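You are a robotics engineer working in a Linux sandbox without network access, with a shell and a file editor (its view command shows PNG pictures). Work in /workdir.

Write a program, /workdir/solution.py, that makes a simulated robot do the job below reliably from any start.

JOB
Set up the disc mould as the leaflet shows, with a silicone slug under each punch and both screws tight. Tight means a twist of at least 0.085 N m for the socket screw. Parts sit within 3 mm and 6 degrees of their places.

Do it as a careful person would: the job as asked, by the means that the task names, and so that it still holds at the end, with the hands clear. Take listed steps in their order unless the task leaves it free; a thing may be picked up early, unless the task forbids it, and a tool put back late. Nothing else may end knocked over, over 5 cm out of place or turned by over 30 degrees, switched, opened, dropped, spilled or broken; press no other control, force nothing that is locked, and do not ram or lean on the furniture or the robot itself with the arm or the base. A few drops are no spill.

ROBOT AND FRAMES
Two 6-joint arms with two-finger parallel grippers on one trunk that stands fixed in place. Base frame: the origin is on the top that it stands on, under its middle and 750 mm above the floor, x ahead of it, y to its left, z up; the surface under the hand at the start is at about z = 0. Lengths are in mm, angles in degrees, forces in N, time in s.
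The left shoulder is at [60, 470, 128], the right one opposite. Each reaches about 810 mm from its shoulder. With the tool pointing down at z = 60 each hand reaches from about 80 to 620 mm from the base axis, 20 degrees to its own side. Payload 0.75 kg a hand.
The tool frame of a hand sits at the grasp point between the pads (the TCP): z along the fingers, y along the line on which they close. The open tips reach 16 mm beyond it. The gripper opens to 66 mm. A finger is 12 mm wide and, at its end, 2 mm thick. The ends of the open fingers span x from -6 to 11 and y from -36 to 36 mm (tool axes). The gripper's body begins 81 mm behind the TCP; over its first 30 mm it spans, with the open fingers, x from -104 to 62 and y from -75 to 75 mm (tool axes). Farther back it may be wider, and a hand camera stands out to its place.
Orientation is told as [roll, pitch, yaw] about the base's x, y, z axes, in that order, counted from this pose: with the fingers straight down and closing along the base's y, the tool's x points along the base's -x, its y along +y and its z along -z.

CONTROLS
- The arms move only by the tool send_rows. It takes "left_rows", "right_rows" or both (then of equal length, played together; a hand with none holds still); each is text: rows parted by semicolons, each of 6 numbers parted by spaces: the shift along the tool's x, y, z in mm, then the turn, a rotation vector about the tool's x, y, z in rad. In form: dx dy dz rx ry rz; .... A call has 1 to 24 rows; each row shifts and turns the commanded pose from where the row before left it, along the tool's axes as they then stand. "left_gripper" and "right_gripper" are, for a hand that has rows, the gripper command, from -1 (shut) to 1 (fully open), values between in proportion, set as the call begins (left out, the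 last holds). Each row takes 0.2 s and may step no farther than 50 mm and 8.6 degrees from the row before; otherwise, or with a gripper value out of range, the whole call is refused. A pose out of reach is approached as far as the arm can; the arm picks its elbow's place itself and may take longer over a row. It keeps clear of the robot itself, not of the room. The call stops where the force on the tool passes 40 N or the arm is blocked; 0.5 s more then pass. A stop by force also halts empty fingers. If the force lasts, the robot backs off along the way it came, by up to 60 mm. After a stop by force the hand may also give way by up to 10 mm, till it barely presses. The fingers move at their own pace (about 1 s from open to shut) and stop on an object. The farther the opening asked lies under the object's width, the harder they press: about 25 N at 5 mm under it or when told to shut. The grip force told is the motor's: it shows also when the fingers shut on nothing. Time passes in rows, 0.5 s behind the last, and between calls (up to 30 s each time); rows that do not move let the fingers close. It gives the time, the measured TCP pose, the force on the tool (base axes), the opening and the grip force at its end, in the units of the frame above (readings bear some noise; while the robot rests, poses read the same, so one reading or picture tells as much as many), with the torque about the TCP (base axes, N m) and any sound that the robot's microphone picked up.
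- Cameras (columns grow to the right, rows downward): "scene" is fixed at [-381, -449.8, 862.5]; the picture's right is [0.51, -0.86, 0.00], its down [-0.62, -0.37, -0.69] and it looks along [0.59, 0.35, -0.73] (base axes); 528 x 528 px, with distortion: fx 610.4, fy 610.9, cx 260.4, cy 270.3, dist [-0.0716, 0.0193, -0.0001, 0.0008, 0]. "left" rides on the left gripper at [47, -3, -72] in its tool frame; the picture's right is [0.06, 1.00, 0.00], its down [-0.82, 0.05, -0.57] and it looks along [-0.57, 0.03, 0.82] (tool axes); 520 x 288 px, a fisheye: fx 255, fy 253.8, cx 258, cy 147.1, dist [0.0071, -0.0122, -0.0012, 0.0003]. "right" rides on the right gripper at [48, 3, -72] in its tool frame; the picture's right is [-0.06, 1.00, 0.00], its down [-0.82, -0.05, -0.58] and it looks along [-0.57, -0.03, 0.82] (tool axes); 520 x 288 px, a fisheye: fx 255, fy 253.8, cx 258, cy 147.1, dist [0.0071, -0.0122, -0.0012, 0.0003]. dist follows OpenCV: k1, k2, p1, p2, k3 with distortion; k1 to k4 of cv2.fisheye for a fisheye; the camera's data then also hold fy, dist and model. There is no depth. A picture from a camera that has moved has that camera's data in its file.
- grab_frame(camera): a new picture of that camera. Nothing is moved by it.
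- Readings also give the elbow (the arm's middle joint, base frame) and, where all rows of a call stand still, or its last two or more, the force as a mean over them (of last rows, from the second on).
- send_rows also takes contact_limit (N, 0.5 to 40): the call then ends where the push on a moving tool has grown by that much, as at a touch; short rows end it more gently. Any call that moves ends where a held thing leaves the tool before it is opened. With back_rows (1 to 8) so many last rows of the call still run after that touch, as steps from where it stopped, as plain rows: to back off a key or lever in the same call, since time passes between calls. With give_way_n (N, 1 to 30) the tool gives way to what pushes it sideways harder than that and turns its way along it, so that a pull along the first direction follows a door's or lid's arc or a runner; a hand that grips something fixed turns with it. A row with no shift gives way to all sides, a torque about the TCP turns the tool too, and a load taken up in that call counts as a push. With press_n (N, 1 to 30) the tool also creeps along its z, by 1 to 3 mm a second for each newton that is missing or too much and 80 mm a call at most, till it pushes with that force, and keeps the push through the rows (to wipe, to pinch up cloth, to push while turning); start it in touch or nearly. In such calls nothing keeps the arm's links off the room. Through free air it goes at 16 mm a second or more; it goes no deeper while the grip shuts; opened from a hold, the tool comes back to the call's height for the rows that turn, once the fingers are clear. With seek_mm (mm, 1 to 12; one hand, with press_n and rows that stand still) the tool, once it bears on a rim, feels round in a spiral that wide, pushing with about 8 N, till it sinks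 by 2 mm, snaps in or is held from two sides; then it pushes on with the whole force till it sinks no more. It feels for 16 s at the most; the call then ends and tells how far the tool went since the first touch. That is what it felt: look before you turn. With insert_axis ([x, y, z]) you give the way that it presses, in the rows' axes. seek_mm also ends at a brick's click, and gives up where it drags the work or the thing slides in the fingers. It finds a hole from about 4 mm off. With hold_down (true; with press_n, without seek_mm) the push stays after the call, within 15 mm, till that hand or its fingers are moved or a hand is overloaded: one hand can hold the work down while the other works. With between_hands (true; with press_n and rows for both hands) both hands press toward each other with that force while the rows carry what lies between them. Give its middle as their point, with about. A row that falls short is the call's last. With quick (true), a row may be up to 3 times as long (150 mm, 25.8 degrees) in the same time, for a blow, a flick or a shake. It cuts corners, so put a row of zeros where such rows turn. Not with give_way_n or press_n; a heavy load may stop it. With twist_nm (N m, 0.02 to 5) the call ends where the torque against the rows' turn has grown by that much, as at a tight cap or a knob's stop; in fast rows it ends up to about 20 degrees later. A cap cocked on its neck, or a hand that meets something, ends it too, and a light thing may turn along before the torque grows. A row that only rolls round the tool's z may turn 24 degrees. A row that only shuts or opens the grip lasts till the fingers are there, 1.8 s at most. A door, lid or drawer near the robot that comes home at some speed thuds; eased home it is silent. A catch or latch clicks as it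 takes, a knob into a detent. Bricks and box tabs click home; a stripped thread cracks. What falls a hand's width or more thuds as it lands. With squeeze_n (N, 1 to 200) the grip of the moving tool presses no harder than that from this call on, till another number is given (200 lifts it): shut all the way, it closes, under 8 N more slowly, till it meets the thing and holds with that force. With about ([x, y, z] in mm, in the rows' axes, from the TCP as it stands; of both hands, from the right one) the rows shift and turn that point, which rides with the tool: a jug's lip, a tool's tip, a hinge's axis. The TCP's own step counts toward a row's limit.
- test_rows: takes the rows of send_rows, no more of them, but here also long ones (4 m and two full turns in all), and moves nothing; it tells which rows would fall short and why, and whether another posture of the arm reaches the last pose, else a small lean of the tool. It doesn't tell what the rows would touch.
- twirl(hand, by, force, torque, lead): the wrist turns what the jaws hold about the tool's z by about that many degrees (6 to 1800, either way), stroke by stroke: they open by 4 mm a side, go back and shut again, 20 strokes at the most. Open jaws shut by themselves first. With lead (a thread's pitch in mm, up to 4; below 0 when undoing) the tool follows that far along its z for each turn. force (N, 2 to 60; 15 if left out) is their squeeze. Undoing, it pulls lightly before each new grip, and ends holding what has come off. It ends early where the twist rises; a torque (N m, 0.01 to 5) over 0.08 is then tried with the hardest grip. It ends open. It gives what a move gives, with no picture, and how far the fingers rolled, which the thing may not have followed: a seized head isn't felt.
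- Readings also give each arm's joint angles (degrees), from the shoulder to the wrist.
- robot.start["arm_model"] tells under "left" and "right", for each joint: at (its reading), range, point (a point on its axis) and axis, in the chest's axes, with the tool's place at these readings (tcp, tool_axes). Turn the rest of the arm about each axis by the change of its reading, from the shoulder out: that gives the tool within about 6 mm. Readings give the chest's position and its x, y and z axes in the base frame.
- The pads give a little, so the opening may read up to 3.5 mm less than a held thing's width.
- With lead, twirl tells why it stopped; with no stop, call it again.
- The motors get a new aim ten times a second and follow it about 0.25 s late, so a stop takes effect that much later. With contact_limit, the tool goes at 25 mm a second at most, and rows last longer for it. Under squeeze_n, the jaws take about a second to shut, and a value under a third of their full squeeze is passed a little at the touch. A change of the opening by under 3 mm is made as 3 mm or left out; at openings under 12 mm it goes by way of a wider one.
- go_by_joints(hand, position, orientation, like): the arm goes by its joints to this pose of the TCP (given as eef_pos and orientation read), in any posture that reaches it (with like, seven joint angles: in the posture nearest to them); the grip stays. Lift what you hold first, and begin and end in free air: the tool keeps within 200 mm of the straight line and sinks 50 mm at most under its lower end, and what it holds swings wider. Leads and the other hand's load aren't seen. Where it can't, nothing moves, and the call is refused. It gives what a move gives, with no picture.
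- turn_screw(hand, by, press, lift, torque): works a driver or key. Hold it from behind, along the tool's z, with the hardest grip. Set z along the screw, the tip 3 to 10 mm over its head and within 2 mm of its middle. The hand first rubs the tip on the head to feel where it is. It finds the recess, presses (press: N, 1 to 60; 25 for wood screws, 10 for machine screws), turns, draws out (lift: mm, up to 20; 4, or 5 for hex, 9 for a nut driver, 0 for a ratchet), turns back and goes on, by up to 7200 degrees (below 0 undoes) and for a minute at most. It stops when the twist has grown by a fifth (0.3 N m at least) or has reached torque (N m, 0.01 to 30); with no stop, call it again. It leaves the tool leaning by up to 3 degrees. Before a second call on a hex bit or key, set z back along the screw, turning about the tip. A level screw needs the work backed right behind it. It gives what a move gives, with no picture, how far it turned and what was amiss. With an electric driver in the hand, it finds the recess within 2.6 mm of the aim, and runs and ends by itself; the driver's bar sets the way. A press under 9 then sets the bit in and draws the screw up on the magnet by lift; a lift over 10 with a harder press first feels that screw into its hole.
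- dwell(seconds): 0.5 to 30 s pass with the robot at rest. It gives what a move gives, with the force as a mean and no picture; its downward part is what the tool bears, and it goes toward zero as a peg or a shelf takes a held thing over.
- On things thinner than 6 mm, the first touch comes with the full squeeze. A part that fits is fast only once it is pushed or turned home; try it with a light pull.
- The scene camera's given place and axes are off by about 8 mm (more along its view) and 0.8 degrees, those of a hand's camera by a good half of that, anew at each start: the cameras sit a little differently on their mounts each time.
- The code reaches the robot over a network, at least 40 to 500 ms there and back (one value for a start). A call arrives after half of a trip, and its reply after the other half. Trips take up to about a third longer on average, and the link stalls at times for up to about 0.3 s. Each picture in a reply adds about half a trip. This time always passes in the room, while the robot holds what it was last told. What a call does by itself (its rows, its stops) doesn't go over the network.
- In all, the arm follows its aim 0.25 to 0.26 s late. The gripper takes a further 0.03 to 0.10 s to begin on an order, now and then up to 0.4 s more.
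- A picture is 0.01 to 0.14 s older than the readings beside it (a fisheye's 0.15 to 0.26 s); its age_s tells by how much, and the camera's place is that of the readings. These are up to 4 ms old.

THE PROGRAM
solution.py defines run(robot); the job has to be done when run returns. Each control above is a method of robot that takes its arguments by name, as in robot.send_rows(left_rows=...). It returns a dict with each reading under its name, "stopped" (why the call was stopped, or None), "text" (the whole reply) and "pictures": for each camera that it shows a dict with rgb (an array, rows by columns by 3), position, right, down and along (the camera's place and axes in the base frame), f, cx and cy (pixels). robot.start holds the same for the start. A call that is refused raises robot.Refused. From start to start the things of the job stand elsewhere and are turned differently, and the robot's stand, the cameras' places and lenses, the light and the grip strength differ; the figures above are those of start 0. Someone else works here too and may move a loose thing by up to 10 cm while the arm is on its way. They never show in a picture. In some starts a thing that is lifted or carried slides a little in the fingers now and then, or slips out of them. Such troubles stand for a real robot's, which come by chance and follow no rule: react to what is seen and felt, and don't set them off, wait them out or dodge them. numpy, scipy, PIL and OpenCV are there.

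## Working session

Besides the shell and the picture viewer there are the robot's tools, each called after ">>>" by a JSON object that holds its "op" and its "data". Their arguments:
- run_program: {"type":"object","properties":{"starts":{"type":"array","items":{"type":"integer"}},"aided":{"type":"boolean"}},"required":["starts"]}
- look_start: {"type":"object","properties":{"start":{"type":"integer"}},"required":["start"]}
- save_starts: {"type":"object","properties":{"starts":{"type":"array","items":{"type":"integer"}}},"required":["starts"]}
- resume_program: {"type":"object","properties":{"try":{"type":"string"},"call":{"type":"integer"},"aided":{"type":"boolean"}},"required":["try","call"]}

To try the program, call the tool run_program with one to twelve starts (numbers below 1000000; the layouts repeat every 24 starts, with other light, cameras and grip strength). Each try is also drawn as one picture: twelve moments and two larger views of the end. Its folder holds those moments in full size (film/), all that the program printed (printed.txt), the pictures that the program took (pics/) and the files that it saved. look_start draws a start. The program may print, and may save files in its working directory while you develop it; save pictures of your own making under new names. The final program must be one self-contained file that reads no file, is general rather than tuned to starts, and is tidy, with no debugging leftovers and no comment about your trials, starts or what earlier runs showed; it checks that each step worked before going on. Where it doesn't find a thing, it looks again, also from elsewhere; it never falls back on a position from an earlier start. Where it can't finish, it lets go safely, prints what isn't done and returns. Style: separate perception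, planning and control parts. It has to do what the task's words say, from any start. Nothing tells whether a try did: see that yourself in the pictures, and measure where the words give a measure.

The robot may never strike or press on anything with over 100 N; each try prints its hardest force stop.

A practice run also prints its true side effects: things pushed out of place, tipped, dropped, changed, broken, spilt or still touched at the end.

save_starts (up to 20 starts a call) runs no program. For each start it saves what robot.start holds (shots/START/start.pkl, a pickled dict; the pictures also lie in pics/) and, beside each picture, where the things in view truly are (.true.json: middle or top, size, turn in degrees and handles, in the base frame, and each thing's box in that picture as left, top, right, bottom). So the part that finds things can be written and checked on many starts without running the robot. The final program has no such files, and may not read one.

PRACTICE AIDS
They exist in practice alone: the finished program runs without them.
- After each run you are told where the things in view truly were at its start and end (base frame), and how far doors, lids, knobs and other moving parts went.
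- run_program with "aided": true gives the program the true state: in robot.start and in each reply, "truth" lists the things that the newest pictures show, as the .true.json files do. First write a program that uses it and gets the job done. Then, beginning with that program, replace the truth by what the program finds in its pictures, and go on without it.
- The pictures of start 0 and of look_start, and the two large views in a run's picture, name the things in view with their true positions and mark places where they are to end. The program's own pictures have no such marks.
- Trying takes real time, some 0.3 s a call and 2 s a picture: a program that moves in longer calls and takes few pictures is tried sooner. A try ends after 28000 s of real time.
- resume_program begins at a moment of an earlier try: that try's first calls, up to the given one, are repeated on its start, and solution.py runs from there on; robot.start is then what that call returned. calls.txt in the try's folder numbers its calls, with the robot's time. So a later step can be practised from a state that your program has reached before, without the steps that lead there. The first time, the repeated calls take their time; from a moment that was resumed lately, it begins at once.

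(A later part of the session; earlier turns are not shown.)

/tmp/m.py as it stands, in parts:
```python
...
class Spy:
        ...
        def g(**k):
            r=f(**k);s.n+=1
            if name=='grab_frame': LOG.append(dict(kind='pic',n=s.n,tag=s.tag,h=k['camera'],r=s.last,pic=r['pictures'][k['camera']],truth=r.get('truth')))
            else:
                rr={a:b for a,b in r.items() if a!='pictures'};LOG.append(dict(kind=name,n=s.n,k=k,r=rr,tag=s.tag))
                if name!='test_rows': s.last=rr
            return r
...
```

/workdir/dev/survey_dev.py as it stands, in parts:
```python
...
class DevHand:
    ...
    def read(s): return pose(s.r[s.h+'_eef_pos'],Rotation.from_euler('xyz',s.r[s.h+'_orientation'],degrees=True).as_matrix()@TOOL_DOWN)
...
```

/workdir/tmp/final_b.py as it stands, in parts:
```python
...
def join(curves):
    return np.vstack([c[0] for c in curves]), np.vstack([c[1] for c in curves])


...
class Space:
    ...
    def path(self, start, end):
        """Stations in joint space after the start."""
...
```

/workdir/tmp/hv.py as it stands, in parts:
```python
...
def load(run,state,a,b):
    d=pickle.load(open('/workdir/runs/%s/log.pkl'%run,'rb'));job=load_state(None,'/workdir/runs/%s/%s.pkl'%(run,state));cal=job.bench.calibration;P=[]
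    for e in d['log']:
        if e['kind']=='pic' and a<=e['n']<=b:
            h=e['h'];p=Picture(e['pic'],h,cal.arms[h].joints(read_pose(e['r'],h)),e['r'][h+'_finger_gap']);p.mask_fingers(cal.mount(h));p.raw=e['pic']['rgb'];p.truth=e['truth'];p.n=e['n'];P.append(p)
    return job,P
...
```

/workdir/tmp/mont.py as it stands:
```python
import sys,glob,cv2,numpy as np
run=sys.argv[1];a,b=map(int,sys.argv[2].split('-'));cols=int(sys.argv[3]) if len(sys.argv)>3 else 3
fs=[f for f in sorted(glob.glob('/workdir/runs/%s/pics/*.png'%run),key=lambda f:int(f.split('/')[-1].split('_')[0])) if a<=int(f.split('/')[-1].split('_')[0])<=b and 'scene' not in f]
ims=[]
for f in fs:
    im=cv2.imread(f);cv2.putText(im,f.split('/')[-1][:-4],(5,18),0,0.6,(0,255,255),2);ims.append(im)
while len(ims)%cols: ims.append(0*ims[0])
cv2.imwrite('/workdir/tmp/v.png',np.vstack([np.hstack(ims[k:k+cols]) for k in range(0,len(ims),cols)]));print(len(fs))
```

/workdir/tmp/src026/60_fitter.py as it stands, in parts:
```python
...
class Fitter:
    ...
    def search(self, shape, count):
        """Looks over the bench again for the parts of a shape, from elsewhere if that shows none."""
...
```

```bash
cd /workdir; cat src/30_kin.py src/32_plan.py; cat dev/e20.py; cat dev/e23.py
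```

```text
# ======================================================================================================
# Planning: kinematics
# ======================================================================================================

SIDES = ("left", "right")
WAIST, SHOULDER, _, _, PITCH, ROLL = np.eye(6)


class Arm:
    """Kinematics of one arm. Joints, in degrees: waist, shoulder, elbow, forearm roll, wrist pitch, wrist roll."""

    UPPER = np.array([59.55, 0.0, 300.0])
    FOREARM = 300.0
    HAND = 199.7
    LOW = np.array([-170.0, -100.0, 22.0, -100.0, 12.0, -171.0])
    HIGH = np.array([170.0, 66.0, 165.0, 100.0, 122.0, 171.0])

    def __init__(self, side):
        self.sign = 1 if side == "right" else -1
        self.shoulder = np.array([60.0, -470.0 * self.sign, 128.0])

    def chain(self, joints):
        """The joints' axes, a point on each, and the tool's pose."""
        s = self.sign
        local_axes = ((0, 0, s), (0, 1, 0), (0, 1, 0), (s, 0, 0), (0, 1, 0), (s, 0, 0))
        links = ((0, 0, 0), self.UPPER, (self.FOREARM, 0, 0), (0, 0, 0), (0, 0, 0), (self.HAND, 0, 0))
        rotation, point, axes, points = np.eye(3), self.shoulder, [], []
        for angle, axis, link in zip(np.radians(joints - np.array([0, 0, 90, 0, 0, 0])), local_axes, links):
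            axes.append(rotation @ axis)
            points.append(point)
            rotation = rotation @ turn(np.multiply(axis, angle))
            point = point + rotation @ link
        return np.array(axes), np.array(points), pose(point, rotation @ turn((0, np.pi / 2, 0)))

    def tool(self, joints):
        return self.chain(joints)[2]

    def jacobian(self, joints, point=None):
        """Shift of a point on the tool and turn of the tool, per degree of each joint."""
        axes, points, tool = self.chain(joints)
        point = tool[:3, 3] if point is None else point
        return np.radians(np.vstack([np.cross(axes, point - points).T, axes.T]))

    def joints(self, tool):
        """Joints for a tool pose, with the elbow up and the wrist bent down; stretched where out of reach."""
        wrist = tool[:3, 3] - self.HAND * tool[:3, 2] - self.shoulder
        azimuth = np.arctan2(wrist[1], wrist[0])
        upper, span = norm(self.UPPER), norm(wrist)
        at_shoulder = np.arccos(np.clip((upper ** 2 + span ** 2 - self.FOREARM ** 2) / (2 * upper * span), -1, 1))
        at_elbow = np.arccos(np.clip((upper ** 2 + self.FOREARM ** 2 - span ** 2) / (2 * upper * self.FOREARM), -1, 1))
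        crank = np.arctan2(self.UPPER[0], self.UPPER[2])
        shoulder = np.pi / 2 - np.arcsin(wrist[2] / span) - at_shoulder - crank
        elbow = np.pi - at_elbow + crank
        forearm = turn(UP * azimuth) @ turn((0, shoulder + elbow - np.pi / 2, 0))
        m = forearm.T @ tool[:3, :3] @ turn((0, -np.pi / 2, 0))
        wrist_joints = (self.sign * np.arctan2(m[1, 0], -m[2, 0]), np.arccos(np.clip(m[0, 0], -1, 1)),
                        self.sign * np.arctan2(m[0, 1], m[0, 2]))
        return np.degrees(np.r_[self.sign * azimuth, shoulder, elbow, wrist_joints])

    def margin(self, joints):
        """Degrees to the nearest joint limit."""
        return min((joints - self.LOW).min(), (self.HIGH - joints).min())

    def overhang(self, joints):
        """How far the top of the upper arm leans out behind the shoulder, away from the bench's middle."""
        return -self.UPPER[2] * np.sin(np.radians(joints[1])) * np.sin(np.radians(joints[0]))

    def between(self, start, end, pace=38.0):
        """Joints on the way from start to end, near enough to each other for one row each, slower at both ends."""
        samples = [self.tool(start + (end - start) * share) for share in np.linspace(0, 1, 5)]
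        gaps = np.array([pose_gap(a, b) for a, b in zip(samples, samples[1:])])
        count = int(4 * max(norm(gaps[:, :3], axis=1).max(), 290 * norm(gaps[:, 3:], axis=1).max()) / pace) + 1
        shares = np.r_[0.4, np.arange(1, count), count - 0.4, count] / count
        return [start + (end - start) * share for share in shares]


def tool_at(place, heading, lean=0.0):
    """The tool's pose with its camera facing this way, and its fingers leaning forward; in degrees."""
    return pose(place, turn(UP * np.radians(heading)) @ turn((0, -np.radians(lean), 0)) @ TOOL_DOWN)


def steering(slopes, shift, yaw=None):
    """The turns of waist, shoulder and one wrist joint that make a small shift; with the roll, also a small yaw."""
    axes, roll = ([0, 1, 2], []) if yaw is None else ([0, 1, 2, 5], [5])
    joints = max(([0, 1, wrist, *roll] for wrist in (3, 4)),
                 key=lambda chosen: abs(np.linalg.det(slopes[np.ix_(axes, chosen)])))
    turns = np.zeros(6)
    turns[joints] = np.linalg.solve(slopes[np.ix_(axes, joints)], np.r_[shift, 0, 0, yaw or 0][axes])
    return turns


# ======================================================================================================
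# Planning: clearances and paths
# ======================================================================================================

# Balls (x, y, z, radius) that cover the gripper, in the tool's frame; a finger's y counts from the half opening.
FINGER_BALLS = np.array([(0.5, 1, 14.5, 1.8), (6.5, 1, 14.5, 1.8), (-1, 2.5, 8, 3), (7, 2.5, 8, 3), (-3, 4.5, 0, 4.5),
                         (7, 4.5, 0, 4.5), (-5, 7, -10, 7), (8, 7, -10, 7), (-9, 11, -25, 11), (8, 11, -25, 11),
                         (-12, 13, -45, 16), (12, 13, -45, 16), (0, 13, -62, 20)], float)
BODY_BALLS = np.array([(0, y, -85, 26) for y in (-62, -31, 0, 31, 62)]
                      + [(x, y, z, 30) for x, z in ((-95, -117), (-68, -122)) for y in (-10, 10)]
                      + [(-35, 0, -115, 32), (48, 0, -82, 19), (0, 0, -120, 40), (0, 0, -160, 40), (0, 0, -200, 42)],
                      float)
LINK_RADIUS = 38.0
SIDE_WALL = -585.0   # the least y that is free, beside the right arm
MOST_OVERHANG = {"left": 150.0, "right": 48.0}


class Space:
    """The room that one hand has among obstacles, with its fingers so far open and perhaps a thing in them."""

    def __init__(self, side, obstacles, opening, held=None):
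        self.side, self.arm = side, Arm(side)
        self.obstacles = [*obstacles, *MAST, ARM_FEET[side]]
        fingers = FINGER_BALLS + (0, opening / 2, 0, 0)
        self.balls = np.vstack([fingers, fingers * (1, -1, 1, 1), BODY_BALLS])
        if held is not None:
            skin = carry(held.pose, held.shape.skin())
            self.balls = np.vstack([self.balls, np.c_[skin, np.full(len(skin), 4.0)]])

    def clearance(self, postures):
        """For each posture, the least gap to anything. Past a joint limit it is below zero."""
        centres, limits = [], []
        for joints in postures:
            _, points, tool = self.arm.chain(joints)
            forearm = points[2] + np.linspace(0, 0.85, 6)[:, None] * (points[4] - points[2])
            centres.append(np.vstack([carry(tool, self.balls[:, :3]), forearm]))
            limits.append(min(5 * self.arm.margin(joints), MOST_OVERHANG[self.side] - self.arm.overhang(joints)))
        centres, radii = np.array(centres), np.r_[self.balls[:, 3], np.full(6, LINK_RADIUS)]
        gaps = np.minimum(centres[..., 2] + np.where(radii > 10, 0, 6), centres[..., 1] - SIDE_WALL)
        flat = centres.reshape(-1, 3)
        for thing in self.obstacles:
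            gaps = np.minimum(gaps, thing.shape.distance(carry(inv(thing.pose), flat)).reshape(gaps.shape))
        limits = np.array(limits)
        return np.minimum((gaps - radii).min(1), np.where(limits < 0, limits, np.inf))

    def postures(self, tools):
        """Joints for tool poses, and their clearances; out of reach they are far below zero."""
        postures = [self.arm.joints(tool) for tool in tools]
        reached = [norm(pose_gap(self.arm.tool(joints), tool)[:3]) < 0.5 for joints, tool in zip(postures, tools)]
        return np.array(postures), np.where(reached, self.clearance(postures), -100.0)

    def passable(self, start, end, slack):
        """Whether the way keeps its distance; near its ends, as much as these ends have will do."""
        count = int(np.abs((end - start) / (3, 3, 3, 8, 6, 10)).max()) + 3
        gaps = self.clearance(np.linspace(start, end, count))
        steps = np.arange(count)
        return np.all(gaps >= np.minimum(slack, np.minimum(gaps[0] + 2 * steps, gaps[-1] + 2 * steps[::-1]) - 1.5))

    def stations(self, start, end):
        """Postures that a path from start to end may go by, the shortest detours first."""
        over = [self.arm.joints(shifted(self.arm.tool(joints), shift + UP * rise))
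                for joints in (start, (start + end) / 2, end) for rise in (35, 80, 130)
                for shift in [0 * UP, *ring(0, 0, 0, 0.8 * rise, 6)[0]]]
        high = [np.array([waist, shoulder, elbow, 0, pitch, roll])
                for waist in (start[0], (start[0] + end[0]) / 2, end[0], 40, 65)
                for shoulder, elbow, pitch in ((-8, 100, 105), (-8, 85, 110), (5, 85, 100))
                for roll in (start[5], (start[5] + end[5]) / 2, end[5])]
        options = np.array(over + high)
        options = options[self.clearance(options) > 20]
        return sorted(options, key=lambda via: effort(start, via) + effort(via, end))

    def path(self, start, end):
        """Stations in joint space after the start."""
        for slack in (20.0, 8.0):
            if self.passable(start, end, slack):
                return [end]
            stations = self.stations(start, end)
            outward, inward = [], []
            for via in stations:
                leaves, arrives = self.passable(start, via, slack), self.passable(via, end, slack)
                if leaves and arrives:
                    return [via, end]
                outward += [via] * bool(leaves)
                inward += [via] * bool(arrives)
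            for first, second in sorted(itertools.product(outward[:12], inward[:12]), key=lambda pair: effort(*pair)):
                if self.passable(first, second, slack):
                    return [first, second, end]
        raise Trouble(f"the {self.side} arm finds no free way")


def effort(start, end):
    return norm((end - start) * (1, 1, 1, 0.4, 0.5, 0.15))
RESUME=None
def checkpoint(job,step,trouble):
    robot=job.hands.of['left'].robot;k=leaflet_steps().index(step);robot.tag='%d %s'%(k,step)
    if not trouble and k not in SAVED:
        SAVED.add(k);save_state(job,robot,'state%d.pkl'%k);open('steps.txt','a').write('%d %s call %d\n'%(k,step,robot.n))
        if k==1: note('cal',[job.bench.calibration.errors[h][:8] for h in SIDES]);note([(t.shape.name[:4],t.place[:2].round().tolist()) for t in job.bench.things()])
        if k%4==1: finish(job,robot)
    if trouble: print(k,str(trouble)[:44])
SAVED=set()
def finish(job,robot): dump(robot,cal=(job.bench.calibration.errors,job.bench.calibration.mounts),B=job.bench.mould and job.bench.mould.pose)
def run(robot):
    import traceback
    robot=Spy(robot);job=Job(robot)
    try:
        if RESUME:
            job=load_state(robot,'/workdir/runs/%s/state%d.pkl'%RESUME)
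        prepare(job,robot)
        try: job.work()
        except Trouble as e: note('END',e);print('END',robot.tag,str(e)[:60])
        job.stand_down();print('open',len(job.open_steps))
    except Exception: note(traceback.format_exc());print('CRASH',robot.tag)
    finally: finish(job,robot)
def prepare(job,robot): pass
def checkpoint(*a): pass
def run(robot):
    import traceback
    robot=Spy(robot);job=load_state(robot,'/workdir/runs/034_start41/state9.pkl');OUT=[]
    try:
        F=job.fitter;bench=job.bench;seat=leaflet_steps()[9].seat;screw=job.members[seat]
        turner=F.come_to_screw(screw);hand=turner.hand;h=hand.side
        def yaw():
            hand.look();t=true_of(seat,bench);return t[0][2] if t else None
        def squeeze(n): hand.send(np.zeros((1,6)),squeeze_n=n)
        def rec(tag):
            T=read_pose(hand.reply,h);OUT.append((tag,hand.joints[5]*hand.arm.sign,hand.arm.joints(hand.command)[5]*hand.arm.sign,np.dot(hand.reply[h+'_moment'],T[:3,2]),hand.opening,hand.squeeze,hand.reply['clock']))
        plain=hand.set_opening
        def opening(o):
            plain(o)
            if o==0 and hand.squeeze<15: hand.send(np.zeros((4,6)))
        hand.set_opening=opening
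        squeeze(20);F.run_down(turner,screw,SCREW_HOME);note('down',yaw(),turner.squeeze)
        for sq,n in((20,20),(23,12)):
            squeeze(sq)
            for k in range(n):
                if k%4==0: F.look_again(turner,screw);note('Y',sq,k,yaw(),turner.squeeze)
                turner.stroke(Turner.SLOW)
            F.look_again(turner,screw);note('Y',sq,n,yaw(),turner.squeeze)
        squeeze(200)
        def grip():
            hand.slide(turner.start,5);hand.regain_step();hand.home_in(carry(turner.start,PINCH))
        grip();turner.roll(120,20);hand.set_opening(0);turner.roll(-110,4);hand.set_opening(20);F.look_again(turner,screw);note('undone',yaw())
        grip();hand.set_opening(0)
        for k in range(150):
            turner.roll(1.0 if k>20 else 2.5,8);rec(('slow',yaw() if k%2 else None))
        hand.relax();hand.set_opening(20);F.look_again(turner,screw);note('end',yaw())
        grip()
        for k in range(30): turner.roll(1.0,8);rec(('free',None))
    except Exception: note(traceback.format_exc());print('CRASH')
    finally: dump(robot,out=OUT)
```

```bash
cd /workdir; ls runs | cut -d_ -f1 | uniq -c | tr '\n' ';'; ls dev tmp | tr '\n' ' '; ls runs/038* runs/044_start99 | head -60; cat dev/devlib.py
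```

```text
      1 003;      4 004;      1 005;      8 006;      1 007;      1 008;      1 009;      1 010;      1 011;      1 012;      1 013;      1 014;      1 015;      2 016;      1 017;      1 018;      1 019;      1 020;      1 021;      1 022;     12 023;      1 024;      1 025;     12 026;      1 027;      1 028;      1 029;      1 030;      4 031;     10 032;     10 033;     12 034;      1 035;      1 036;     12 037;     12 038;     12 039;      1 040;     12 041;      8 042;      6 043;     12 044;      2 045;dev: base0.py base1.py base2.py bol.py common.py cover.py cstat.py devlib.py e1.py e10.py e11.py e12.py e13.py e14.py e15.py e2.py e20.py e21.py e22.py e23.py e24.py e25.py e26.py e27.py e28.py e3.py e4.py e4lib.py e5.py e6.py e7.py e8.py e9.py fing.py kin.py lagview.py meas.py off.py r1.py r2.py survey_dev.py t1.py t2.py util.py vis0.py  tmp: S.pkl a.png as.py as0.png as1.png as1.py as10.png as11.png as12.png as13.png as14.png as15.png as16.png as17.png as18.png as19.png as2.err as2.png as2.py as2.txt as20.png as21.png as22.png as23.png as24.png as25.png as3.png as3.py as4.png as5.png as6.png as7.png as8.png as9.png asv.py b.png b1.py body.py bolobs.pkl cal_006_start0.pkl cal_006_start10.pkl cal_006_start12.pkl cal_006_start15.pkl cal_006_start19.pkl cal_006_start2.pkl cal_006_start22.pkl cal_006_start6.pkl ck.py ck2.py ck3.py cstat.pkl dr.py e.py e1.py e2.py e3.py e4.py e5.py e6.py e7.py e8.py ed.py edit1.py edit2.py f1.py f2.py ff.py fin.py final_a.py final_b.py fing.pkl fr.npy fr.py h1.py h2.py h3.py h4.py h5.py h6.py hv.py js.py jt.py k1.py lag.py lay.py lay0.pkl lay1.pkl lay10.pkl lay11.pkl lay12.pkl lay13.pkl lay14.pkl lay15.pkl lay16.pkl lay17.pkl lay18.pkl lay19.pkl lay2.pkl lay20.pkl lay21.pkl lay22.pkl lay23.pkl lay3.pkl lay4.pkl lay5.pkl lay6.pkl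 lay7.pkl lay8.pkl lay9.pkl m1.py ml.py mont.py mv.py ns.py o1.txt o2.txt oor.py p1.py p2.py p3.py pil.py pil2.py pk.py pl.py pl2.py pl3.py pp.py pp2.py pp3.py pv.py rad.py rad2.py rad3.py rs.py s1.py s2.py s3.py sc.py scr.py seen.py sh.pkl sh.py sl.py sl2.py smoke.py src026 src031 src033 src034 src037 src_ctx10 src_ctx11 src_ctx7 src_ctx9 st.py t5.py tr.py tr2.py v.png v1.py v2.py v3.py v4.py w.png wall.py wg.py runs/038_start65:
calls.txt
film
film.png
log.pkl
notes.txt
pics
printed.txt
solution.py
state0.pkl
state1.pkl
state10.pkl
state11.pkl
state12.pkl
state13.pkl
state14.pkl
state15.pkl
state16.pkl
state17.pkl
state18.pkl
state19.pkl
state2.pkl
state20.pkl
state3.pkl
state4.pkl
state5.pkl
state6.pkl
state7.pkl
state8.pkl
state9.pkl
steps.txt

runs/038_start66:
calls.txt
film
film.png
log.pkl
notes.txt
pics
printed.txt
solution.py
state0.pkl
state1.pkl
state10.pkl
state2.pkl
state3.pkl
state4.pkl
state5.pkl
state6.pkl
state7.pkl
state8.pkl
state9.pkl
steps.txt

runs/038_start67:
calls.txt
film
film.png
log.pkl
notes.txt


# ---- dev only ----
import pickle
np.set_printoptions(precision=2,suppress=True,linewidth=200)
LOG=[];TXT=[]
def note(*a): TXT.append('%4d '%(LOG[-1]['n'] if LOG else 0)+' '.join(str(x) for x in a))
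class Spy:
    def __init__(s,robot): s._r=robot;s.start=robot.start;s.Refused=robot.Refused;s.last=robot.start;s.n=0;s.tag=''
    def __getattr__(s,name):
        f=getattr(s._r,name)
        def g(**k):
            r=f(**k);s.n+=1
            if name=='grab_frame': LOG.append(dict(kind='pic',n=s.n,tag=s.tag,h=k['camera'],r=s.last,pic=r['pictures'][k['camera']],truth=r.get('truth')))
            else:
                rr={a:b for a,b in r.items() if a!='pictures'};LOG.append(dict(kind=name,n=s.n,k=k,r=rr,tag=s.tag))
                if name!='test_rows': s.last=rr
            return r
        return g
def dump(robot,**extra):
    pickle.dump(dict(log=LOG,start=robot.start,**extra),open('log.pkl','wb'));open('notes.txt','w').write('\n'.join(TXT)+'\n')
def tpose(t): return flat_pose(t['centre'][0],t['centre'][1],t['yaw'],t['foot_top_z'][0])
def nominal_mount(start,h):
    p=start['pictures'][h];return inv(read_pose(start,h))@pose(p['position'],Rotation.from_matrix(np.c_[p['right'],p['down'],p['along']]).as_matrix())
DEG=np.array([1,1,1,57.3,57.3,57.3])
NAMES={'cavity insert':INSERT,'retainer plate':RETAINER,'press plate':PRESS_PLATE,'brass punch':PUNCH,'silicone slug':SLUG,'socket screw':SCREW,'guide pillar':PILLAR,'stem thermometer':THERMOMETER,'mould bolster':BOLSTER}
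def true_of(seat,bench):
    T=next((e['truth'] for e in LOG[::-1] if e['kind']=='pic'),None) or [];p=carry(bench.mould.pose,(*seat.place,0))
    return [(t['foot_top_z'],t['tilt'],t['yaw']) for t in T if NAMES.get(t['name']) is seat.shape and norm(t['centre'][:2]-p[:2])<17]
def _fixed():
    d={k:v for k,v in globals().items() if isinstance(v,(Round,Block))}
    d.update({'seat%d'%k:m for k,m in enumerate(SEATS)});return d
CLASSES=lambda:{k:v for k,v in globals().items() if isinstance(v,type) and v.__module__==__name__}
def save_state(F,robot,name):
    ids={id(v):k for k,v in {**_fixed(),**CLASSES()}.items()};ids[id(robot)]='robot'
    class P(pickle.Pickler):
        def persistent_id(s,o): return ids.get(id(o))
    with open(name,'wb') as f:P(f).dump(F)
def load_state(robot,name):
    d={**_fixed(),**CLASSES(),'robot':robot}
    class U(pickle.Unpickler):
        def persistent_load(s,k): return d[k]
    return U(open(name,'rb')).load()
def true_play():
    T={t['name']:t for t in next((e['truth'] for e in LOG[::-1] if e['kind']=='pic'),None) or []}
    if 'mould bolster' in T and 'press plate' in T: return carry(inv(tpose(T['mould bolster'])),T['press plate']['centre'])[:2]+(12,0)
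```

```bash
cd /workdir; cat runs/044_start92/printed.txt | head -50; grep -n -i "stroke\|screw" runs/038_start65/notes.txt | cut -c1-260 | sed -n 1,90p
```

```text
The mould is set up.
153: 279 == set in the screw at (-80.0, -13.0) 
154: 281  take screw right 0 45 [ 279.3  -235.15   13.  ] 0
156: 285   spare screw 0.79 0.71 [ 0.02  0.04  0.01 -0.   -0.   -0.  ]
157: 287   spare screw 0.81 0.68 [ 0.03 -0.41  0.03  0.01 -0.02 -0.  ]
180: 340 == start the screw at (-80.0, -13.0) 
183: 346   screw 0.81 0.67 [ 0.31 -0.07  0.13] 26.0 [([26.0, 52.0], 0, -59.0)]
184: 354   stroke 21.0 {} 8.3 [-0.27 -0.27 -0.69] 32.7 8.3 [-0.63 -0.38 -0.95] turned 240 None
185: 362   stroke 21.0 {} 8.3 [-0.26 -0.29 -0.25] 33.0 8.3 [-0.48 -0.41 -0.51] turned 240 None
186: 367   stroke 21.0 {} 8.3 [-0.19 -0.34 -0.12] 32.9 8.3 [-0.37 -0.44 -0.67] turned 240 None
187: 374   stroke 21.0 {} 8.3 [-0.68 -0.64  0.55] 32.5 8.3 [ 0.04 -0.36 -0.2 ] turned 240 None
189: 378   screw 0.83 0.67 [0.24 0.02 0.11] 23.33333333333333 [([23.0, 49.0], 0, 70.0)]
190: 379 == set in the screw at (56.0, 13.0) 
191: 381  take screw right 0 45 [ 283.62 -193.37   13.  ] 0
193: 385   spare screw 0.79 0.71 [-0.06  0.13  0.02  0.01 -0.02 -0.  ]
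194: 387   spare screw 0.77 0.68 [-0.31 -0.11  0.02  0.01 -0.01 -0.  ]
213: 417 == start the screw at (56.0, 13.0) 
216: 421   screw 0.74 0.69 [-0.01  0.01 -0.15] 26.0 [([26.0, 52.0], 0, -76.0)]
217: 425   stroke 21.0 {} 7.5 [0.74 0.23 0.25] 32.7 7.5 [-0.06  0.37 -0.35] turned 240 None
218: 433   stroke 21.0 {} 7.5 [0.68 0.1  1.11] 33.3 7.5 [-0.13  0.2   0.91] turned 240 None
219: 440   stroke 21.0 {} 7.5 [0.47 0.1  0.59] 32.7 7.5 [0.2  0.24 0.05] turned 240 None
220: 447   stroke 21.0 {} 7.5 [1.14 0.23 0.11] 32.6 7.5 [-0.21  0.6  -0.41] turned 240 None
222: 451   screw 0.68 0.67 [-0.05 -0.06 -0.47] 23.33333333333333 [([23.0, 49.0], 0, 41.0)]
223: 452 == tighten the screw at (56.0, 13.0) 
231: 479   screw 0.74 0.71 [-0.09  0.06 -0.22] 23.33333333333333 [([23.0, 49.0], 0, 41.0)]
232: 486   stroke 21.0 {} 7.8 [ 0.3   0.13 -0.19] 32.8 7.8 [ 0.62 -0.02 -0.59] turned 240 None
233: 493   stroke 21.0 {} 7.5 [0.88 0.19 0.46] 33.4 7.5 [-0.26  0.43 -0.03] turned 240 None
234: 500   stroke 21.0 {} 7.8 [ 0.31  0.28 -0.13] 32.6 7.8 [ 0.43  0.25 -0.56] turned 240 None
235: 508   stroke 21.0 {} 7.5 [-0.15 -0.04  0.21] 33.2 7.5 [ 0.51 -0.02 -0.32] turned 240 None
236: 515   stroke 21.0 {} 7.5 [ 0.79  0.26 -0.04] 33.6 7.8 [ 0.16  0.7  -0.39] turned 239 None
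238: 519   screw 0.75 0.47 [0.05 0.02 0.81] 20.0 [([20.0, 46.0], 0, -74.0)]
239: 527   stroke 8.0 {'twist_nm': 0.06} 8.3 [0.64 0.28 0.  ] 32.5 8.3 [-0.22  0.73  0.1 ] turned 60 stopped in row 10 (right hand): the torque grew by the amount asked; the commanded pose is
241: 532   screw 0.79 0.47 [ 0.01 -0.06  0.58] 20.0 [([20.0, 46.0], 0, -75.0)]
242: 540   stroke 8.0 {} 8.3 [-0.4   0.17 -0.6 ] 32.9 8.3 [-0.34  0.71 -0.29] turned 239 None
243: 548   stroke 8.0 {} 8.3 [ 0.57  0.26 -0.01] 33.3 7.8 [ 1.67 -1.24  1.07] turned 240 None
244: 560   stroke 8.0 {} 8.3 [-0.11  0.26 -1.12] 33.0 8.3 [ 0.19  0.41 -0.75] turned 240 None
245: 568   stroke 8.0 {} 8.3 [ 0.94  0.51 -0.56] 32.6 8.3 [ 0.51 -0.11 -0.25] turned 240 None
246: 576   stroke 8.0 {} 8.3 [0.69 0.23 0.05] 33.1 8.6 [ 1.23 -0.85  0.19] turned 239 None
248: 580   screw 0.75 0.47 [0.02 0.05 0.7 ] 20.0 [([20.0, 46.0], 0, -88.0)]
249: 587   stroke 8.0 {} 8.3 [ 0.59  0.39 -0.26] 32.8 8.6 [ 0.31 -0.07 -0.41] turned 240 None
250: 596   stroke 8.0 {'twist_nm': 0.085} 8.3 [ 0.11  0.27 -0.05] 32.9 8.6 [ 0.98 -0.52  0.06] turned 240 None
251: 602   stroke 8.0 {'twist_nm': 0.085} 8.6 [0.74 0.27 0.34] 32.7 8.3 [ 2.56 -0.41  1.27] turned 204 stopped in row 4 (right hand): the torque grew by the amount asked; the commanded pose is 
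253: 607   screw 0.77 0.47 [0.01 0.02 0.61] 20.0 [([20.0, 46.0], 0, -93.0)]
254: 608 == tighten the screw at (-80.0, -13.0) 
262: 633   screw 0.86 0.67 [0.22 0.09 0.27] 23.33333333333333 []
263: 641   stroke 21.0 {} 7.8 [-0.53 -0.28  1.05] 32.9 7.8 [-0.31 -0.26  0.62] turned 240 None
264: 648   stroke 21.0 {} 7.8 [-0.74  0.08  1.13] 32.8 7.8 [-0.53 -0.35  0.75] turned 240 None
265: 656   stroke 21.0 {} 8.3 [-0.34 -0.19 -0.42] 33.0 8.3 [-0.52 -0.29 -0.97] turned 240 None
266: 666   stroke 21.0 {} 8.3 [0.3  0.56 0.18] 33.1 8.3 [-1.6   0.14 -0.71] turned 240 None
267: 675   stroke 21.0 {} 7.8 [-0.34 -0.21  1.08] 33.0 7.5 [-0.6  -0.15  1.  ] turned 240 None
269: 679   screw 0.81 0.46 [0.17 0.   0.38] 20.0 []
270: 687   stroke 8.0 {'twist_nm': 0.06} 8.3 [-0.2  -0.42 -0.47] 33.0 8.3 [-0.37 -0.62 -0.49] turned 7 stopped in row 3 (left hand): the torque grew by the amount asked; the commanded pose is n
272: 692   screw 0.84 0.46 [0.19 0.05 0.37] 20.0 []
273: 700   stroke 8.0 {} 7.8 [-0.97 -0.51  0.92] 32.7 8.1 [-0.53 -0.53  1.38] turned 240 None
274: 709   stroke 8.0 {} 8.6 [-0.22 -0.12 -0.56] 32.5 8.6 [ 0.96 -1.15 -0.17] turned 240 None
275: 720   stroke 8.0 {} 8.6 [ 0.    0.31 -0.05] 33.3 8.6 [ 0.71 -1.25  0.41] turned 240 None
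276: 726   stroke 8.0 {} 8.6 [-0.1   0.02  0.55] 32.9 8.3 [-0.16 -0.86  1.24] turned 240 None
277: 736   stroke 8.0 {} 8.6 [-0.    0.08 -1.01] 32.7 8.6 [-0.11 -0.52 -0.43] turned 239 None
279: 740   screw 0.81 0.46 [ 0.17 -0.    0.4 ] 20.0 []
280: 748   stroke 8.0 {} 8.6 [-0.63 -0.44 -0.49] 32.8 8.6 [-0.45 -0.52 -0.6 ] turned 239 None
281: 755   stroke 8.0 {'twist_nm': 0.085} 8.6 [-0.04 -0.08  0.22] 33.3 8.6 [-0.58 -0.39  1.1 ] turned 160 stopped in row 22 (left hand): the torque grew by the amount asked; the commanded pose is 
283: 760   screw 0.84 0.46 [0.22 0.03 0.34] 20.0 []
```

```bash
cd /workdir; cat tmp/sc.py; python - <<'E'
import json
d=json.load(open('/workdir/shots/0/pics/000_scene.true.json')) if __import__('os').path.exists('/workdir/shots/0/pics/000_scene.true.json') else None
for t in (d if isinstance(d,list) else d.get('things',d)): print(t)
E
```

```text
exec(open('/workdir/dev/off.py').read())
for run in sorted(sum((glob.glob('/workdir/runs/%s_start*'%a) for a in sys.argv[1:]),[]),key=lambda r:int(r.split('start')[1])):
    d=loadlog(run.split('/')[-1]);H={};g=[]
    for e in d['log']:
        if e['kind']=='pic':
            for t in e['truth'] or []:
                if t['name']=='socket screw' and 30<t['centre'][2]<42:
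                    k=t['centre'][1]>d['B'][1,3];v=(int(t['centre'][2]),int(t['yaw']),t['tilt'])
                    if not H.setdefault(k,[]) or H[k][-1]!=v:H[k].append(v)
        elif 'screw' in e['tag']:
            for h in('left','right'):
                if 7<e['r'][h+'_finger_gap']<10:g.append(e['r'][h+'_gripper_force'])
    print(run.split('/')[-1],'grip %.1f'%np.median(g) if g else '')
    for k,v in H.items():
        first=[x for x in v if x[0]==39 and x[2]==0];home=[x[1] for x in v if x[0]==33]
        print('    ',k,' '.join('%d/%d'%x[:2]+('t%d'%x[2] if x[2] else '') for x in v),'| past 6 turns:',[int(wrap(first[-1][1]-y)) for y in home] if first else '')
{'name': 'mould bolster', 'centre': [206.0, -31.0, 14.0], 'size': [200.0, 66.0, 28.0], 'yaw': -53.0, 'tilt': 0, 'foot_top_z': [0.0, 28.0], 'box': [166, 274, 278, 319]}
{'name': 'cavity insert', 'centre': [71.0, 120.0, 20.0], 'size': [30.0, 30.0, 40.0], 'yaw': -108.0, 'tilt': 0, 'foot_top_z': [0.0, 40.0], 'box': [107, 297, 119, 310]}
{'name': 'silicone slug', 'centre': [161.0, -240.0, 6.0], 'size': [17.0, 17.0, 11.0], 'yaw': -119.0, 'tilt': 0, 'foot_top_z': [0.0, 11.0], 'box': [307, 360, 317, 371]}
{'name': 'brass punch', 'centre': [105.0, -194.0, 14.0], 'size': [25.0, 25.0, 27.0], 'yaw': -66.0, 'tilt': 0, 'foot_top_z': [0.0, 27.0], 'box': [264, 364, 279, 384]}
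{'name': 'cavity insert', 'centre': [74.0, 179.0, 20.0], 'size': [30.0, 30.0, 40.0], 'yaw': -60.0, 'tilt': 0, 'foot_top_z': [0.0, 40.0]}
{'name': 'silicone slug', 'centre': [193.0, -302.0, 6.0], 'size': [17.0, 17.0, 11.0], 'yaw': -57.0, 'tilt': 0, 'foot_top_z': [0.0, 11.0], 'box': [348, 362, 358, 373]}
{'name': 'brass punch', 'centre': [99.0, -280.0, 14.0], 'size': [25.0, 25.0, 27.0], 'yaw': -79.0, 'tilt': 0, 'foot_top_z': [0.0, 27.0], 'box': [309, 390, 325, 410]}
{'name': 'silicone slug', 'centre': [179.0, -339.0, 6.0], 'size': [17.0, 17.0, 11.0], 'yaw': -87.0, 'tilt': 0, 'foot_top_z': [0.0, 11.0], 'box': [364, 378, 375, 389]}
{'name': 'brass punch', 'centre': [178.0, -400.0, 14.0], 'size': [25.0, 25.0, 27.0], 'yaw': -81.0, 'tilt': 0, 'foot_top_z': [0.0, 27.0], 'box': [398, 387, 414, 407]}
{'name': 'retainer plate', 'centre': [176.0, 216.0, 6.0], 'size': [160.0, 50.0, 12.0], 'yaw': -89.0, 'tilt': 0, 'foot_top_z': [0.0, 12.0], 'box': [68, 234, 148, 284]}
{'name': 'press plate', 'centre': [280.0, 218.0, 6.0], 'size': [160.0, 50.0, 12.0], 'yaw': -115.0, 'tilt': 0, 'foot_top_z': [0.0, 12.0], 'box': [112, 198, 170, 257]}
{'name': 'guide pillar', 'centre': [257.0, -312.0, 44.0], 'size': [12.0, 12.0, 80.0], 'yaw': -88.0, 'tilt': 0, 'foot_top_z': [4.0, 84.0], 'box': [372, 313, 385, 340]}
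{'name': 'guide pillar', 'centre': [259.0, -362.0, 44.0], 'size': [12.0, 12.0, 80.0], 'yaw': -88.0, 'tilt': 0, 'foot_top_z': [4.0, 84.0], 'box': [400, 324, 414, 351]}
{'name': 'stem thermometer', 'centre': [262.0, -420.0, 28.0], 'size': [30.0, 30.0, 47.0], 'yaw': -88.0, 'tilt': 0, 'foot_top_z': [4.0, 51.0], 'box': [430, 346, 449, 364]}
{'name': 'socket screw', 'centre': [253.0, -222.0, 26.0], 'size': [10.0, 10.0, 26.0], 'yaw': -88.0, 'tilt': 0, 'foot_top_z': [13.0, 39.0], 'box': [326, 310, 331, 319]}
{'name': 'socket screw', 'centre': [255.0, -264.0, 26.0], 'size': [10.0, 10.0, 26.0], 'yaw': -88.0, 'tilt': 0, 'foot_top_z': [13.0, 39.0], 'box': [348, 319, 353, 327]}
```

```bash
cd /workdir; python tmp/sc.py 037 038 2>&1 | cut -c1-200; grep -l "Not confirmed" runs/0{39,44}_*/printed.txt; cat runs/036_start41/notes.txt | grep -v "group\|bolster" | cut -c1-150 | head -70
```

```text
Traceback (most recent call last):
  File "/workdir/tmp/sc.py", line 1, in <module>
    exec(open('/workdir/dev/off.py').read())
    ~~~~^^^^^^^^^^^^^^^^^^^^^^^^^^^^^^^^^^^^
  File "<string>", line 4, in <module>
  File "/workdir/tmp/mont.py", line 2, in <module>
    run=sys.argv[1];a,b=map(int,sys.argv[2].split('-'));cols=int(sys.argv[3]) if len(sys.argv)>3 else 3
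                    ^^^
ValueError: not enough values to unpack (expected 2, got 1)
   0  turn right 189.62084023269517 -50.37915976730484
   4   screw 0.66 0.67 [ 0.08 -0.04 -0.  ] 23.33333333333333 [([23.0, 49.0], 0, 42.0)]
  13   stroke 21.0 {} 0.8 7.8 [-0.05  0.14  0.35] 24.1 7.8 [ 0.66 -0.22 -0.25] turned 240 None
  20   stroke 21.0 {} 1.1 7.8 [0.41 0.17 0.89] 23.3 7.8 [0.27 0.31 0.37] turned 240 None
  28   stroke 21.0 {} 1.0 7.8 [0.48 0.22 0.15] 25.3 7.8 [ 0.15  0.33 -0.38] turned 240 None
  38   stroke 21.0 {} 1.1 7.8 [0.72 0.26 0.89] 23.3 7.8 [0.25 0.32 0.05] turned 240 None
  46   stroke 21.0 {} 0.8 7.8 [0.26 0.31 0.38] 21.7 8.8 [0.16 0.47 0.1 ] turned 239 None
  50   screw 0.79 0.47 [-0.02  0.08  0.43] 20.0 [([20.0, 46.0], 0, -58.0)]
  51 down -58.0 21.7
  54   screw 0.75 0.47 [-0.07  0.02  0.15] 20.0 [([20.0, 46.0], 0, -58.0)]
  55 Y 20 0 -58.0 21.7
  60   stroke 8.0 {} 0.8 8.8 [-0.31 -0.32  0.47] 20.8 8.8 [ 2.97 -2.69  0.52] turned 239 None
  70   stroke 8.0 {} 0.9 8.8 [ 0.19 -0.15 -0.92] 21.2 8.8 [ 0.07  0.15 -0.41] turned 240 None
  79   stroke 8.0 {} 1.2 8.5 [-0.04 -0.17  0.63] 22.8 8.5 [ 1.87 -1.6   0.93] turned 239 None
  87   stroke 8.0 {} 0.4 8.8 [ 1.61  0.1  -0.62] 20.0 8.8 [ 0.75 -0.2  -0.28] turned 239 None
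  91   screw 0.75 0.47 [-0.07  0.09  0.18] 20.0 [([20.0, 46.0], 0, -58.0)]
  92 Y 20 4 -58.0 20.0
 101   stroke 8.0 {} 1.6 8.8 [0.32 0.27 0.31] 19.3 8.5 [ 0.37 -0.07  0.83] turned 239 None
 109   stroke 8.0 {} 1.0 8.8 [0.63 0.29 0.63] 19.4 8.5 [0.56 0.06 1.06] turned 239 None
 117   stroke 8.0 {} 0.7 8.8 [ 1.1   0.6  -0.96] 21.1 8.8 [ 0.88 -0.4  -0.82] turned 239 None
 126   stroke 8.0 {} 0.4 8.8 [-0.64  0.25  0.21] 19.8 8.8 [ 1.62 -1.19  0.8 ] turned 239 None
 130   screw 0.72 0.47 [-0.03  0.1   0.42] 20.0 [([20.0, 46.0], 0, -59.0)]
 131 Y 20 8 -59.0 19.8
 141   stroke 8.0 {} 1.1 8.8 [0.78 0.65 0.45] 21.4 8.5 [0.84 0.14 1.09] turned 239 None
 150   stroke 8.0 {} 0.8 8.8 [0.64 0.53 0.18] 19.1 8.5 [ 4.33 -3.65  0.78] turned 239 None
 159   stroke 8.0 {} 1.1 8.8 [ 0.24  0.6  -0.68] 18.8 8.8 [ 0.    0.56 -0.29] turned 239 None
 168   stroke 8.0 {} 1.0 8.8 [0.33 0.41 0.13] 20.4 8.5 [0.53 0.5  1.11] turned 240 None
 172   screw 0.70 0.47 [-0.    0.17  0.42] 20.0 [([20.0, 46.0], 0, -59.0)]
 173 Y 20 12 -59.0 20.4
 180   stroke 8.0 {} 1.9 8.8 [ 0.87  0.44 -0.47] 20.0 8.8 [ 1.35 -1.56 -0.39] turned 239 None
 189   stroke 8.0 {} 0.4 8.5 [-0.01  0.17  0.78] 23.7 8.5 [ 0.79 -0.7   0.99] turned 239 None
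 197   stroke 8.0 {} 0.5 8.8 [ 1.48  0.31 -0.45] 18.3 8.8 [ 0.52 -0.74  0.11] turned 239 None
 206   stroke 8.0 {} 0.5 8.8 [ 0.05  0.32 -0.13] 20.1 8.5 [ 2.   -1.93  1.02] turned 239 None
 210   screw 0.75 0.47 [-0.05  0.15  0.17] 20.0 [([20.0, 46.0], 0, -59.0)]
 211 Y 20 16 -59.0 20.1
 218   stroke 8.0 {} 1.8 8.8 [ 0.94  0.51 -0.29] 20.1 8.8 [ 1.63 -1.53 -0.1 ] turned 239 None
 227   stroke 8.0 {} 0.6 8.8 [0.8  0.46 0.52] 18.8 8.5 [ 1.43 -1.53  0.4 ] turned 239 None
 236   stroke 8.0 {} 1.2 8.8 [-0.2   0.21  0.48] 21.3 8.5 [ 3.8  -4.04  0.63] turned 239 None
 246   stroke 8.0 {} 1.0 8.8 [ 0.71  0.41 -1.06] 18.6 8.8 [-0.6   0.45 -0.68] turned 239 None
 250   screw 0.69 0.47 [-0.05  0.12  0.33] 20.0 [([20.0, 46.0], 0, -59.0)]
 251 Y 20 20 -59.0 18.6
 254   screw 0.80 0.47 [-0.02  0.14  0.39] 20.0 [([20.0, 46.0], 0, -59.0)]
 255 Y 23 0 -59.0 18.6
 264   stroke 8.0 {} 0.4 8.8 [-0.03  0.2   0.23] 22.7 8.5 [ 0.62 -0.4   0.55] turned 239 None
 273   stroke 8.0 {} 0.7 8.8 [-0.99  0.02 -0.23] 21.4 8.5 [ 1.43 -1.58  0.61] turned 239 None
 282   stroke 8.0 {} 1.0 8.8 [ 1.02  0.13 -0.45] 21.1 8.8 [ 1.1  -0.93 -0.6 ] turned 240 None
 291   stroke 8.0 {} 0.7 8.8 [-0.55  0.06 -0.01] 21.9 8.5 [ 2.04 -1.4   0.62] turned 239 None
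 295   screw 0.84 0.47 [-0.06  0.06  0.19] 20.0 [([20.0, 46.0], 0, -59.0)]
 296 Y 23 4 -59.0 21.9
 305   stroke 8.0 {} 0.8 8.8 [ 0.25  0.24 -0.26] 21.9 8.5 [ 1.7  -1.16  0.77] turned 239 None
 314   stroke 8.0 {} 0.5 8.8 [ 0.72  0.3  -0.77] 21.8 8.8 [ 0.66 -0.36 -0.42] turned 239 None
 324   stroke 8.0 {} 0.9 8.8 [1.14 0.48 0.35] 21.8 8.5 [ 4.61 -3.96  0.73] turned 239 None
 335   stroke 8.0 {} 1.4 8.8 [-1.09 -0.07 -0.63] 21.9 8.8 [ 0.19  0.21 -0.38] turned 239 None
 339   screw 0.74 0.47 [-0.02  0.14  0.4 ] 20.0 [([20.0, 46.0], 0, -59.0)]
 340 Y 23 8 -59.0 21.9
 347   stroke 8.0 {} 2.3 8.8 [ 1.59  0.55 -0.38] 23.7 8.8 [ 3.79 -3.89 -0.66] turned 239 None
 356   stroke 8.0 {} 0.6 8.8 [1.   0.43 0.13] 22.4 8.5 [ 0.54 -0.28  0.89] turned 239 None
 367   stroke 8.0 {} 0.8 8.8 [-0.19  0.25 -0.29] 22.1 8.8 [ 0.36 -0.24 -0.2 ] turned 240 None
 375   stroke 8.0 {} 0.9 8.8 [0.16 0.23 0.51] 22.2 8.8 [ 3.67 -3.71  1.07] turned 239 None
 379   screw 0.79 0.47 [-0.04  0.09  0.17] 20.0 [([20.0, 46.0], 0, -59.0)]
 380 Y 23 12 -59.0 22.2
 394   screw 0.75 0.47 [-0.02  0.04  0.39] 20.0 [([20.0, 46.0], 0, 28.0)]
 395 undone 28.0
 635   screw 0.83 0.49 [-0.01  0.15  0.07] 20.0 [([20.0, 46.0], 0, -60.0)]
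 636 end -60.0
```

```bash
cd /workdir; cat dev/off.py; cat > tmp/tq.py <<'E'
import re,glob,sys,numpy as np
for run in sorted(sum((glob.glob('/workdir/runs/%s_start*'%a) for a in sys.argv[1:]),[]),key=lambda r:int(r.split('start')[1])):
    try: L=open(run+'/notes.txt').read().split('\n')
    except Exception: continue
    out=[];cur=None;g=[]
    for l in L:
        if '==' in l:
            cur=[] if 'tighten' in l else None
            if cur is not None: out.append(cur)
        if cur is None: continue
        m=re.search(r'screw \d.*\[\(\[(\d+)\.0, \d+\.0\], \d+, (-?\d+)',l)
        if m and m.group(1)=='20': cur.append(m.group(2))
        m=re.search(r"stroke 8.0 (\{.*\}).*\] (\d+\.\d) \d.*turned (\d+) (\w+)",l)
        if m:
            g.append(float(m.group(2)))
            t=m.group(1)
            cur.append('.' if t=='{}' else ('s' if '0.06' in t else 'T')+(m.group(3) if m.group(4)=='stopped' else '-'))
    print(run.split('/')[-1],'%.0f'%np.median(g) if g else '',*['\n     '+' '.join(c).replace('. .','..').replace('. .','..') for c in out])
E
python tmp/tq.py 037 038
```

```text
"""offline helpers on top of the src modules"""
import glob,pickle,sys,time
sys.path.insert(0,'/workdir/tmp')
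from mont import mont
for f in sorted(glob.glob('/workdir/src/[0-4]*.py')): exec(compile(open(f).read(),f,'exec'))
np.set_printoptions(precision=2,suppress=True,linewidth=200)
def loadlog(run): return pickle.load(open(f'/workdir/runs/{run}/log.pkl','rb'))
def readpose(r,h): return pose(r[h+'_eef_pos'],Rotation.from_euler('xyz',r[h+'_orientation'],degrees=True).as_matrix()@TOOL_DOWN)
ARMS={h:Arm(h) for h in('left','right')}
def mkpic(e):
    h=e['h'];p=Picture(e['pic'],h,ARMS[h].joints(readpose(e['r'],h)),e['r'][h+'_finger_gap']);p.raw=e['pic']['rgb'];p.tag=e['tag'];return p
def nominal(d,h):
    p=d['start']['pictures'][h];return inv(readpose(d['start'],h))@pose(p['position'],Rotation.from_matrix(np.c_[p['right'],p['down'],p['along']]).as_matrix())
def canvas(p,s=2): return cv2.resize(p.raw[...,::-1].copy(),None,fx=s,fy=s,interpolation=cv2.INTER_CUBIC)
def dots(im,px,s=2,col=(0,255,255)):
    for u in px: cv2.circle(im,(int((u[0]+.5)*s),int((u[1]+.5)*s)),0 if s<4 else 1,col,-1)
    return im
def overlay(p,shape,cp,s=2,im=None,col=(0,255,255),blockers=()):
    return dots(canvas(p,s) if im is None else im,visible_edges(p,shape,cp,blockers)[1],s,col)
def crop(p,cp,shape,half=45,s=4,draw=True,blockers=()):
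    c=p.project(carry(cp,[[0,0,shape.height*.7]]))[0];im=overlay(p,shape,cp,s,blockers=blockers) if draw else canvas(p,s)
    return cv2.getRectSubPix(im,(2*half*s,2*half*s),(float(c[0]*s),float(c[1]*s)))
def alltruth(d):
    T={}
    for t in d['start']['truth']+[t for e in d['log'] for t in (e.get('truth') or [])]: T[(t['name'],tuple(t['centre']))]=t
    return list(T.values())
def tpose(t): return flat_pose(t['centre'][0],t['centre'][1],t['yaw'],t['foot_top_z'][0])
def loadrun(run):
    d=loadlog(run);cal=Calibration(ARMS)
    if 'cal' in d: cal.errors,cal.mounts=d['cal']
    pics=[mkpic(e) for e in d['log'] if e['kind']=='pic']
    for p,e in zip(pics,[e for e in d['log'] if e['kind']=='pic']):
        p.n=e.get('n');p.truth=e.get('truth')
        if p.side in cal.mounts:p.mask_fingers(cal.mount(p.side))
    return d,cal,pics
def load6(run):
    d=loadlog(run);cal=Calibration(ARMS);c,lm=pickle.load(open(f'/workdir/tmp/cal_{run}.pkl','rb'))
    for h in c:cal.errors[h],cal.mounts[h]=c[h]
    pics=[mkpic(e) for e in d['log'] if e['kind']=='pic']
    for p in pics:p.mask_fingers(cal.mount(p.side))
    return d,cal,pics,lm
def rect(p,C,o,ax,ay,xr,yr,s=2,grid=50):
    X,Y=np.meshgrid(np.arange(xr[0],xr[1],1/s),np.arange(yr[1],yr[0],-1/s));W=np.array(o)+X[...,None]*np.array(ax)+Y[...,None]*np.array(ay)
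    px=p.project(carry(inv(C),W));im=cv2.remap(p.raw[...,::-1].copy(),px[...,0].astype('f'),px[...,1].astype('f'),1)
    if grid:
        for x in range(-1000,1000,grid):
            for y in range(-1000,1000,grid):
                u,v=int((x-xr[0])*s),int((yr[1]-y)*s)
                if 0<=u<im.shape[1] and 0<=v<im.shape[0]:cv2.circle(im,(u,v),2 if x and y else 3,(0,255,255) if x and y else (0,0,255),-1)
    return im
037_start53 33 
     -83 s21 -88 ..... -106 . T211 -108 
     s16 ...... T29
037_start54 33 
     s3 ...... T19 
     -51 s6 -54 ..... -66 . T29 -67
037_start55 27 
     s13 .............. T46 
     -71 s6 -79 ..... -91 ..... -98 ... T31 -100
037_start56 33 
     s2 ...... T17 
     -36 s4 -36 ..... -47 . T4 -49
037_start57 33 
     s3 ...... T6 
     -68 s2 -69 ..... -81 . T7 -82
037_start58 33 
     s3 ...... T19 
     -35 s17 -52 ..... -67 . T27 -69
037_start59 29 
     s85 ........... T112 
     s231 25 ..... 10 ..... T18 6
037_start60 33 
     -70 s7 -76 ..... -97 . T30 -99 
     s27 ...... T- T63
037_start61 22 
     121 s18 110 ..... 97 ..... 94 ..... 90 ..... 88 . T- T- T221 87 
     s18 .................... T173
037_start62 32 
     s40 ....... T47 
     -45 s113 -93 ..... -104 .. T3 -106
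037_start63 33 
     -60 s1 -61 ..... -69 . T8 -69 
     s8 ...... T27
037_start64 28 
     -79 s5 -79 ..... -94 ..... -99 .. T21 -101 
     -77 s172 -80 ..... -90 ..... -97 .. T3 -99
038_start65 33 
     -74 s60 -75 ..... -88 . T- T204 -93 
     s7 ...... T160
038_start66 26 
     s5 ............... T170 
     -46 -57 -61 -64 
      
     -64 -66 -68 -70 -72 
      
     -72 -74 -75 -77 -78 
      
     -78 -79 -80 -81 -82 
      
     -82 -82 -83 -83 -84 
      
     -84 -84 -85 -85 -86 
      
     -86 -86 -86 -87 -88 
      
     -88 -88 -89 -89 -90 
      
     -90 -90 -91 -91 -91 
      
     -91 -91 -92 -92 -92 
      
     -92 -92 -93 -93 -93 
      
     -93 -93 -93 -93 -93 
      
     -93 -93 -94 -93 -94 
      
     -94 -94 -94 -94 -94
038_start67 31 
     s17 ........ T31 
     -53 -57 -60 -63 
      
     -63 -65 -67 -69 -70 
      
     -70 -72 -73 -74 -76 
      
     -76 -77 -77 -78 -89 
      
     -89 -89 -90 -90 -90 
      
     -90 -90 -90 -90 -89 
      
     -89 -90 -90 -90 -90 
      
     -90 -89 -89 -90 -90 
      
     -90 -90 -88 -89 -89 
      
     -89 -89 -89 -90 -90 
      
     -90 -90 -91 -91 -91 
      
     -91 -90 -91 -91 -91 
      
     -91 -91 -89 -91 -91 
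      
     -91 -91 -91 -91 -91
038_start68 33 
     s2 ...... T14 
     -47 s16 -60 ..... -78 . T46 -81
038_start69 33 
     -76 -105 s18 -104 ..... -115 . T3 -117 
      
      
      
      
      
      
      
      
      
      
     s12 ...... T5 
      
      
      
      
      
      
      
      
      
      
      
      
      
      
      
     
038_start70 27 
     s56 ............. T82 
     -44 s5 -51 ..... -64 ..... -70 ... T27 -72
038_start71 33 
     s3 ...... T25 
     -41 s18 -58 ..... -83 . T6 -84
038_start72 33 
     -83 s7 -86 ..... -102 . T207 -106 
     s7 ...... T102
038_start73 32 
     s5 ...... T22 
     -44 s25 -56 ..... -71 .. T26 -73
038_start74 28 
     s1 ............ T17 
     144 s194 -19 ..... -30 ..... -34 .. T36 -36
038_start75 33 
     s3 ...... T27 
     -49 s17 -65 ..... -86 . T4 -88
038_start76 22 
     -81 s11 -94 ..... -106 ..... -112 ..... -116 ..... -119 . T172 -120 
     -44 s- s22 -67 ..... -76 ..... -80 ..... -83 ..... -84 . T43 -85
```

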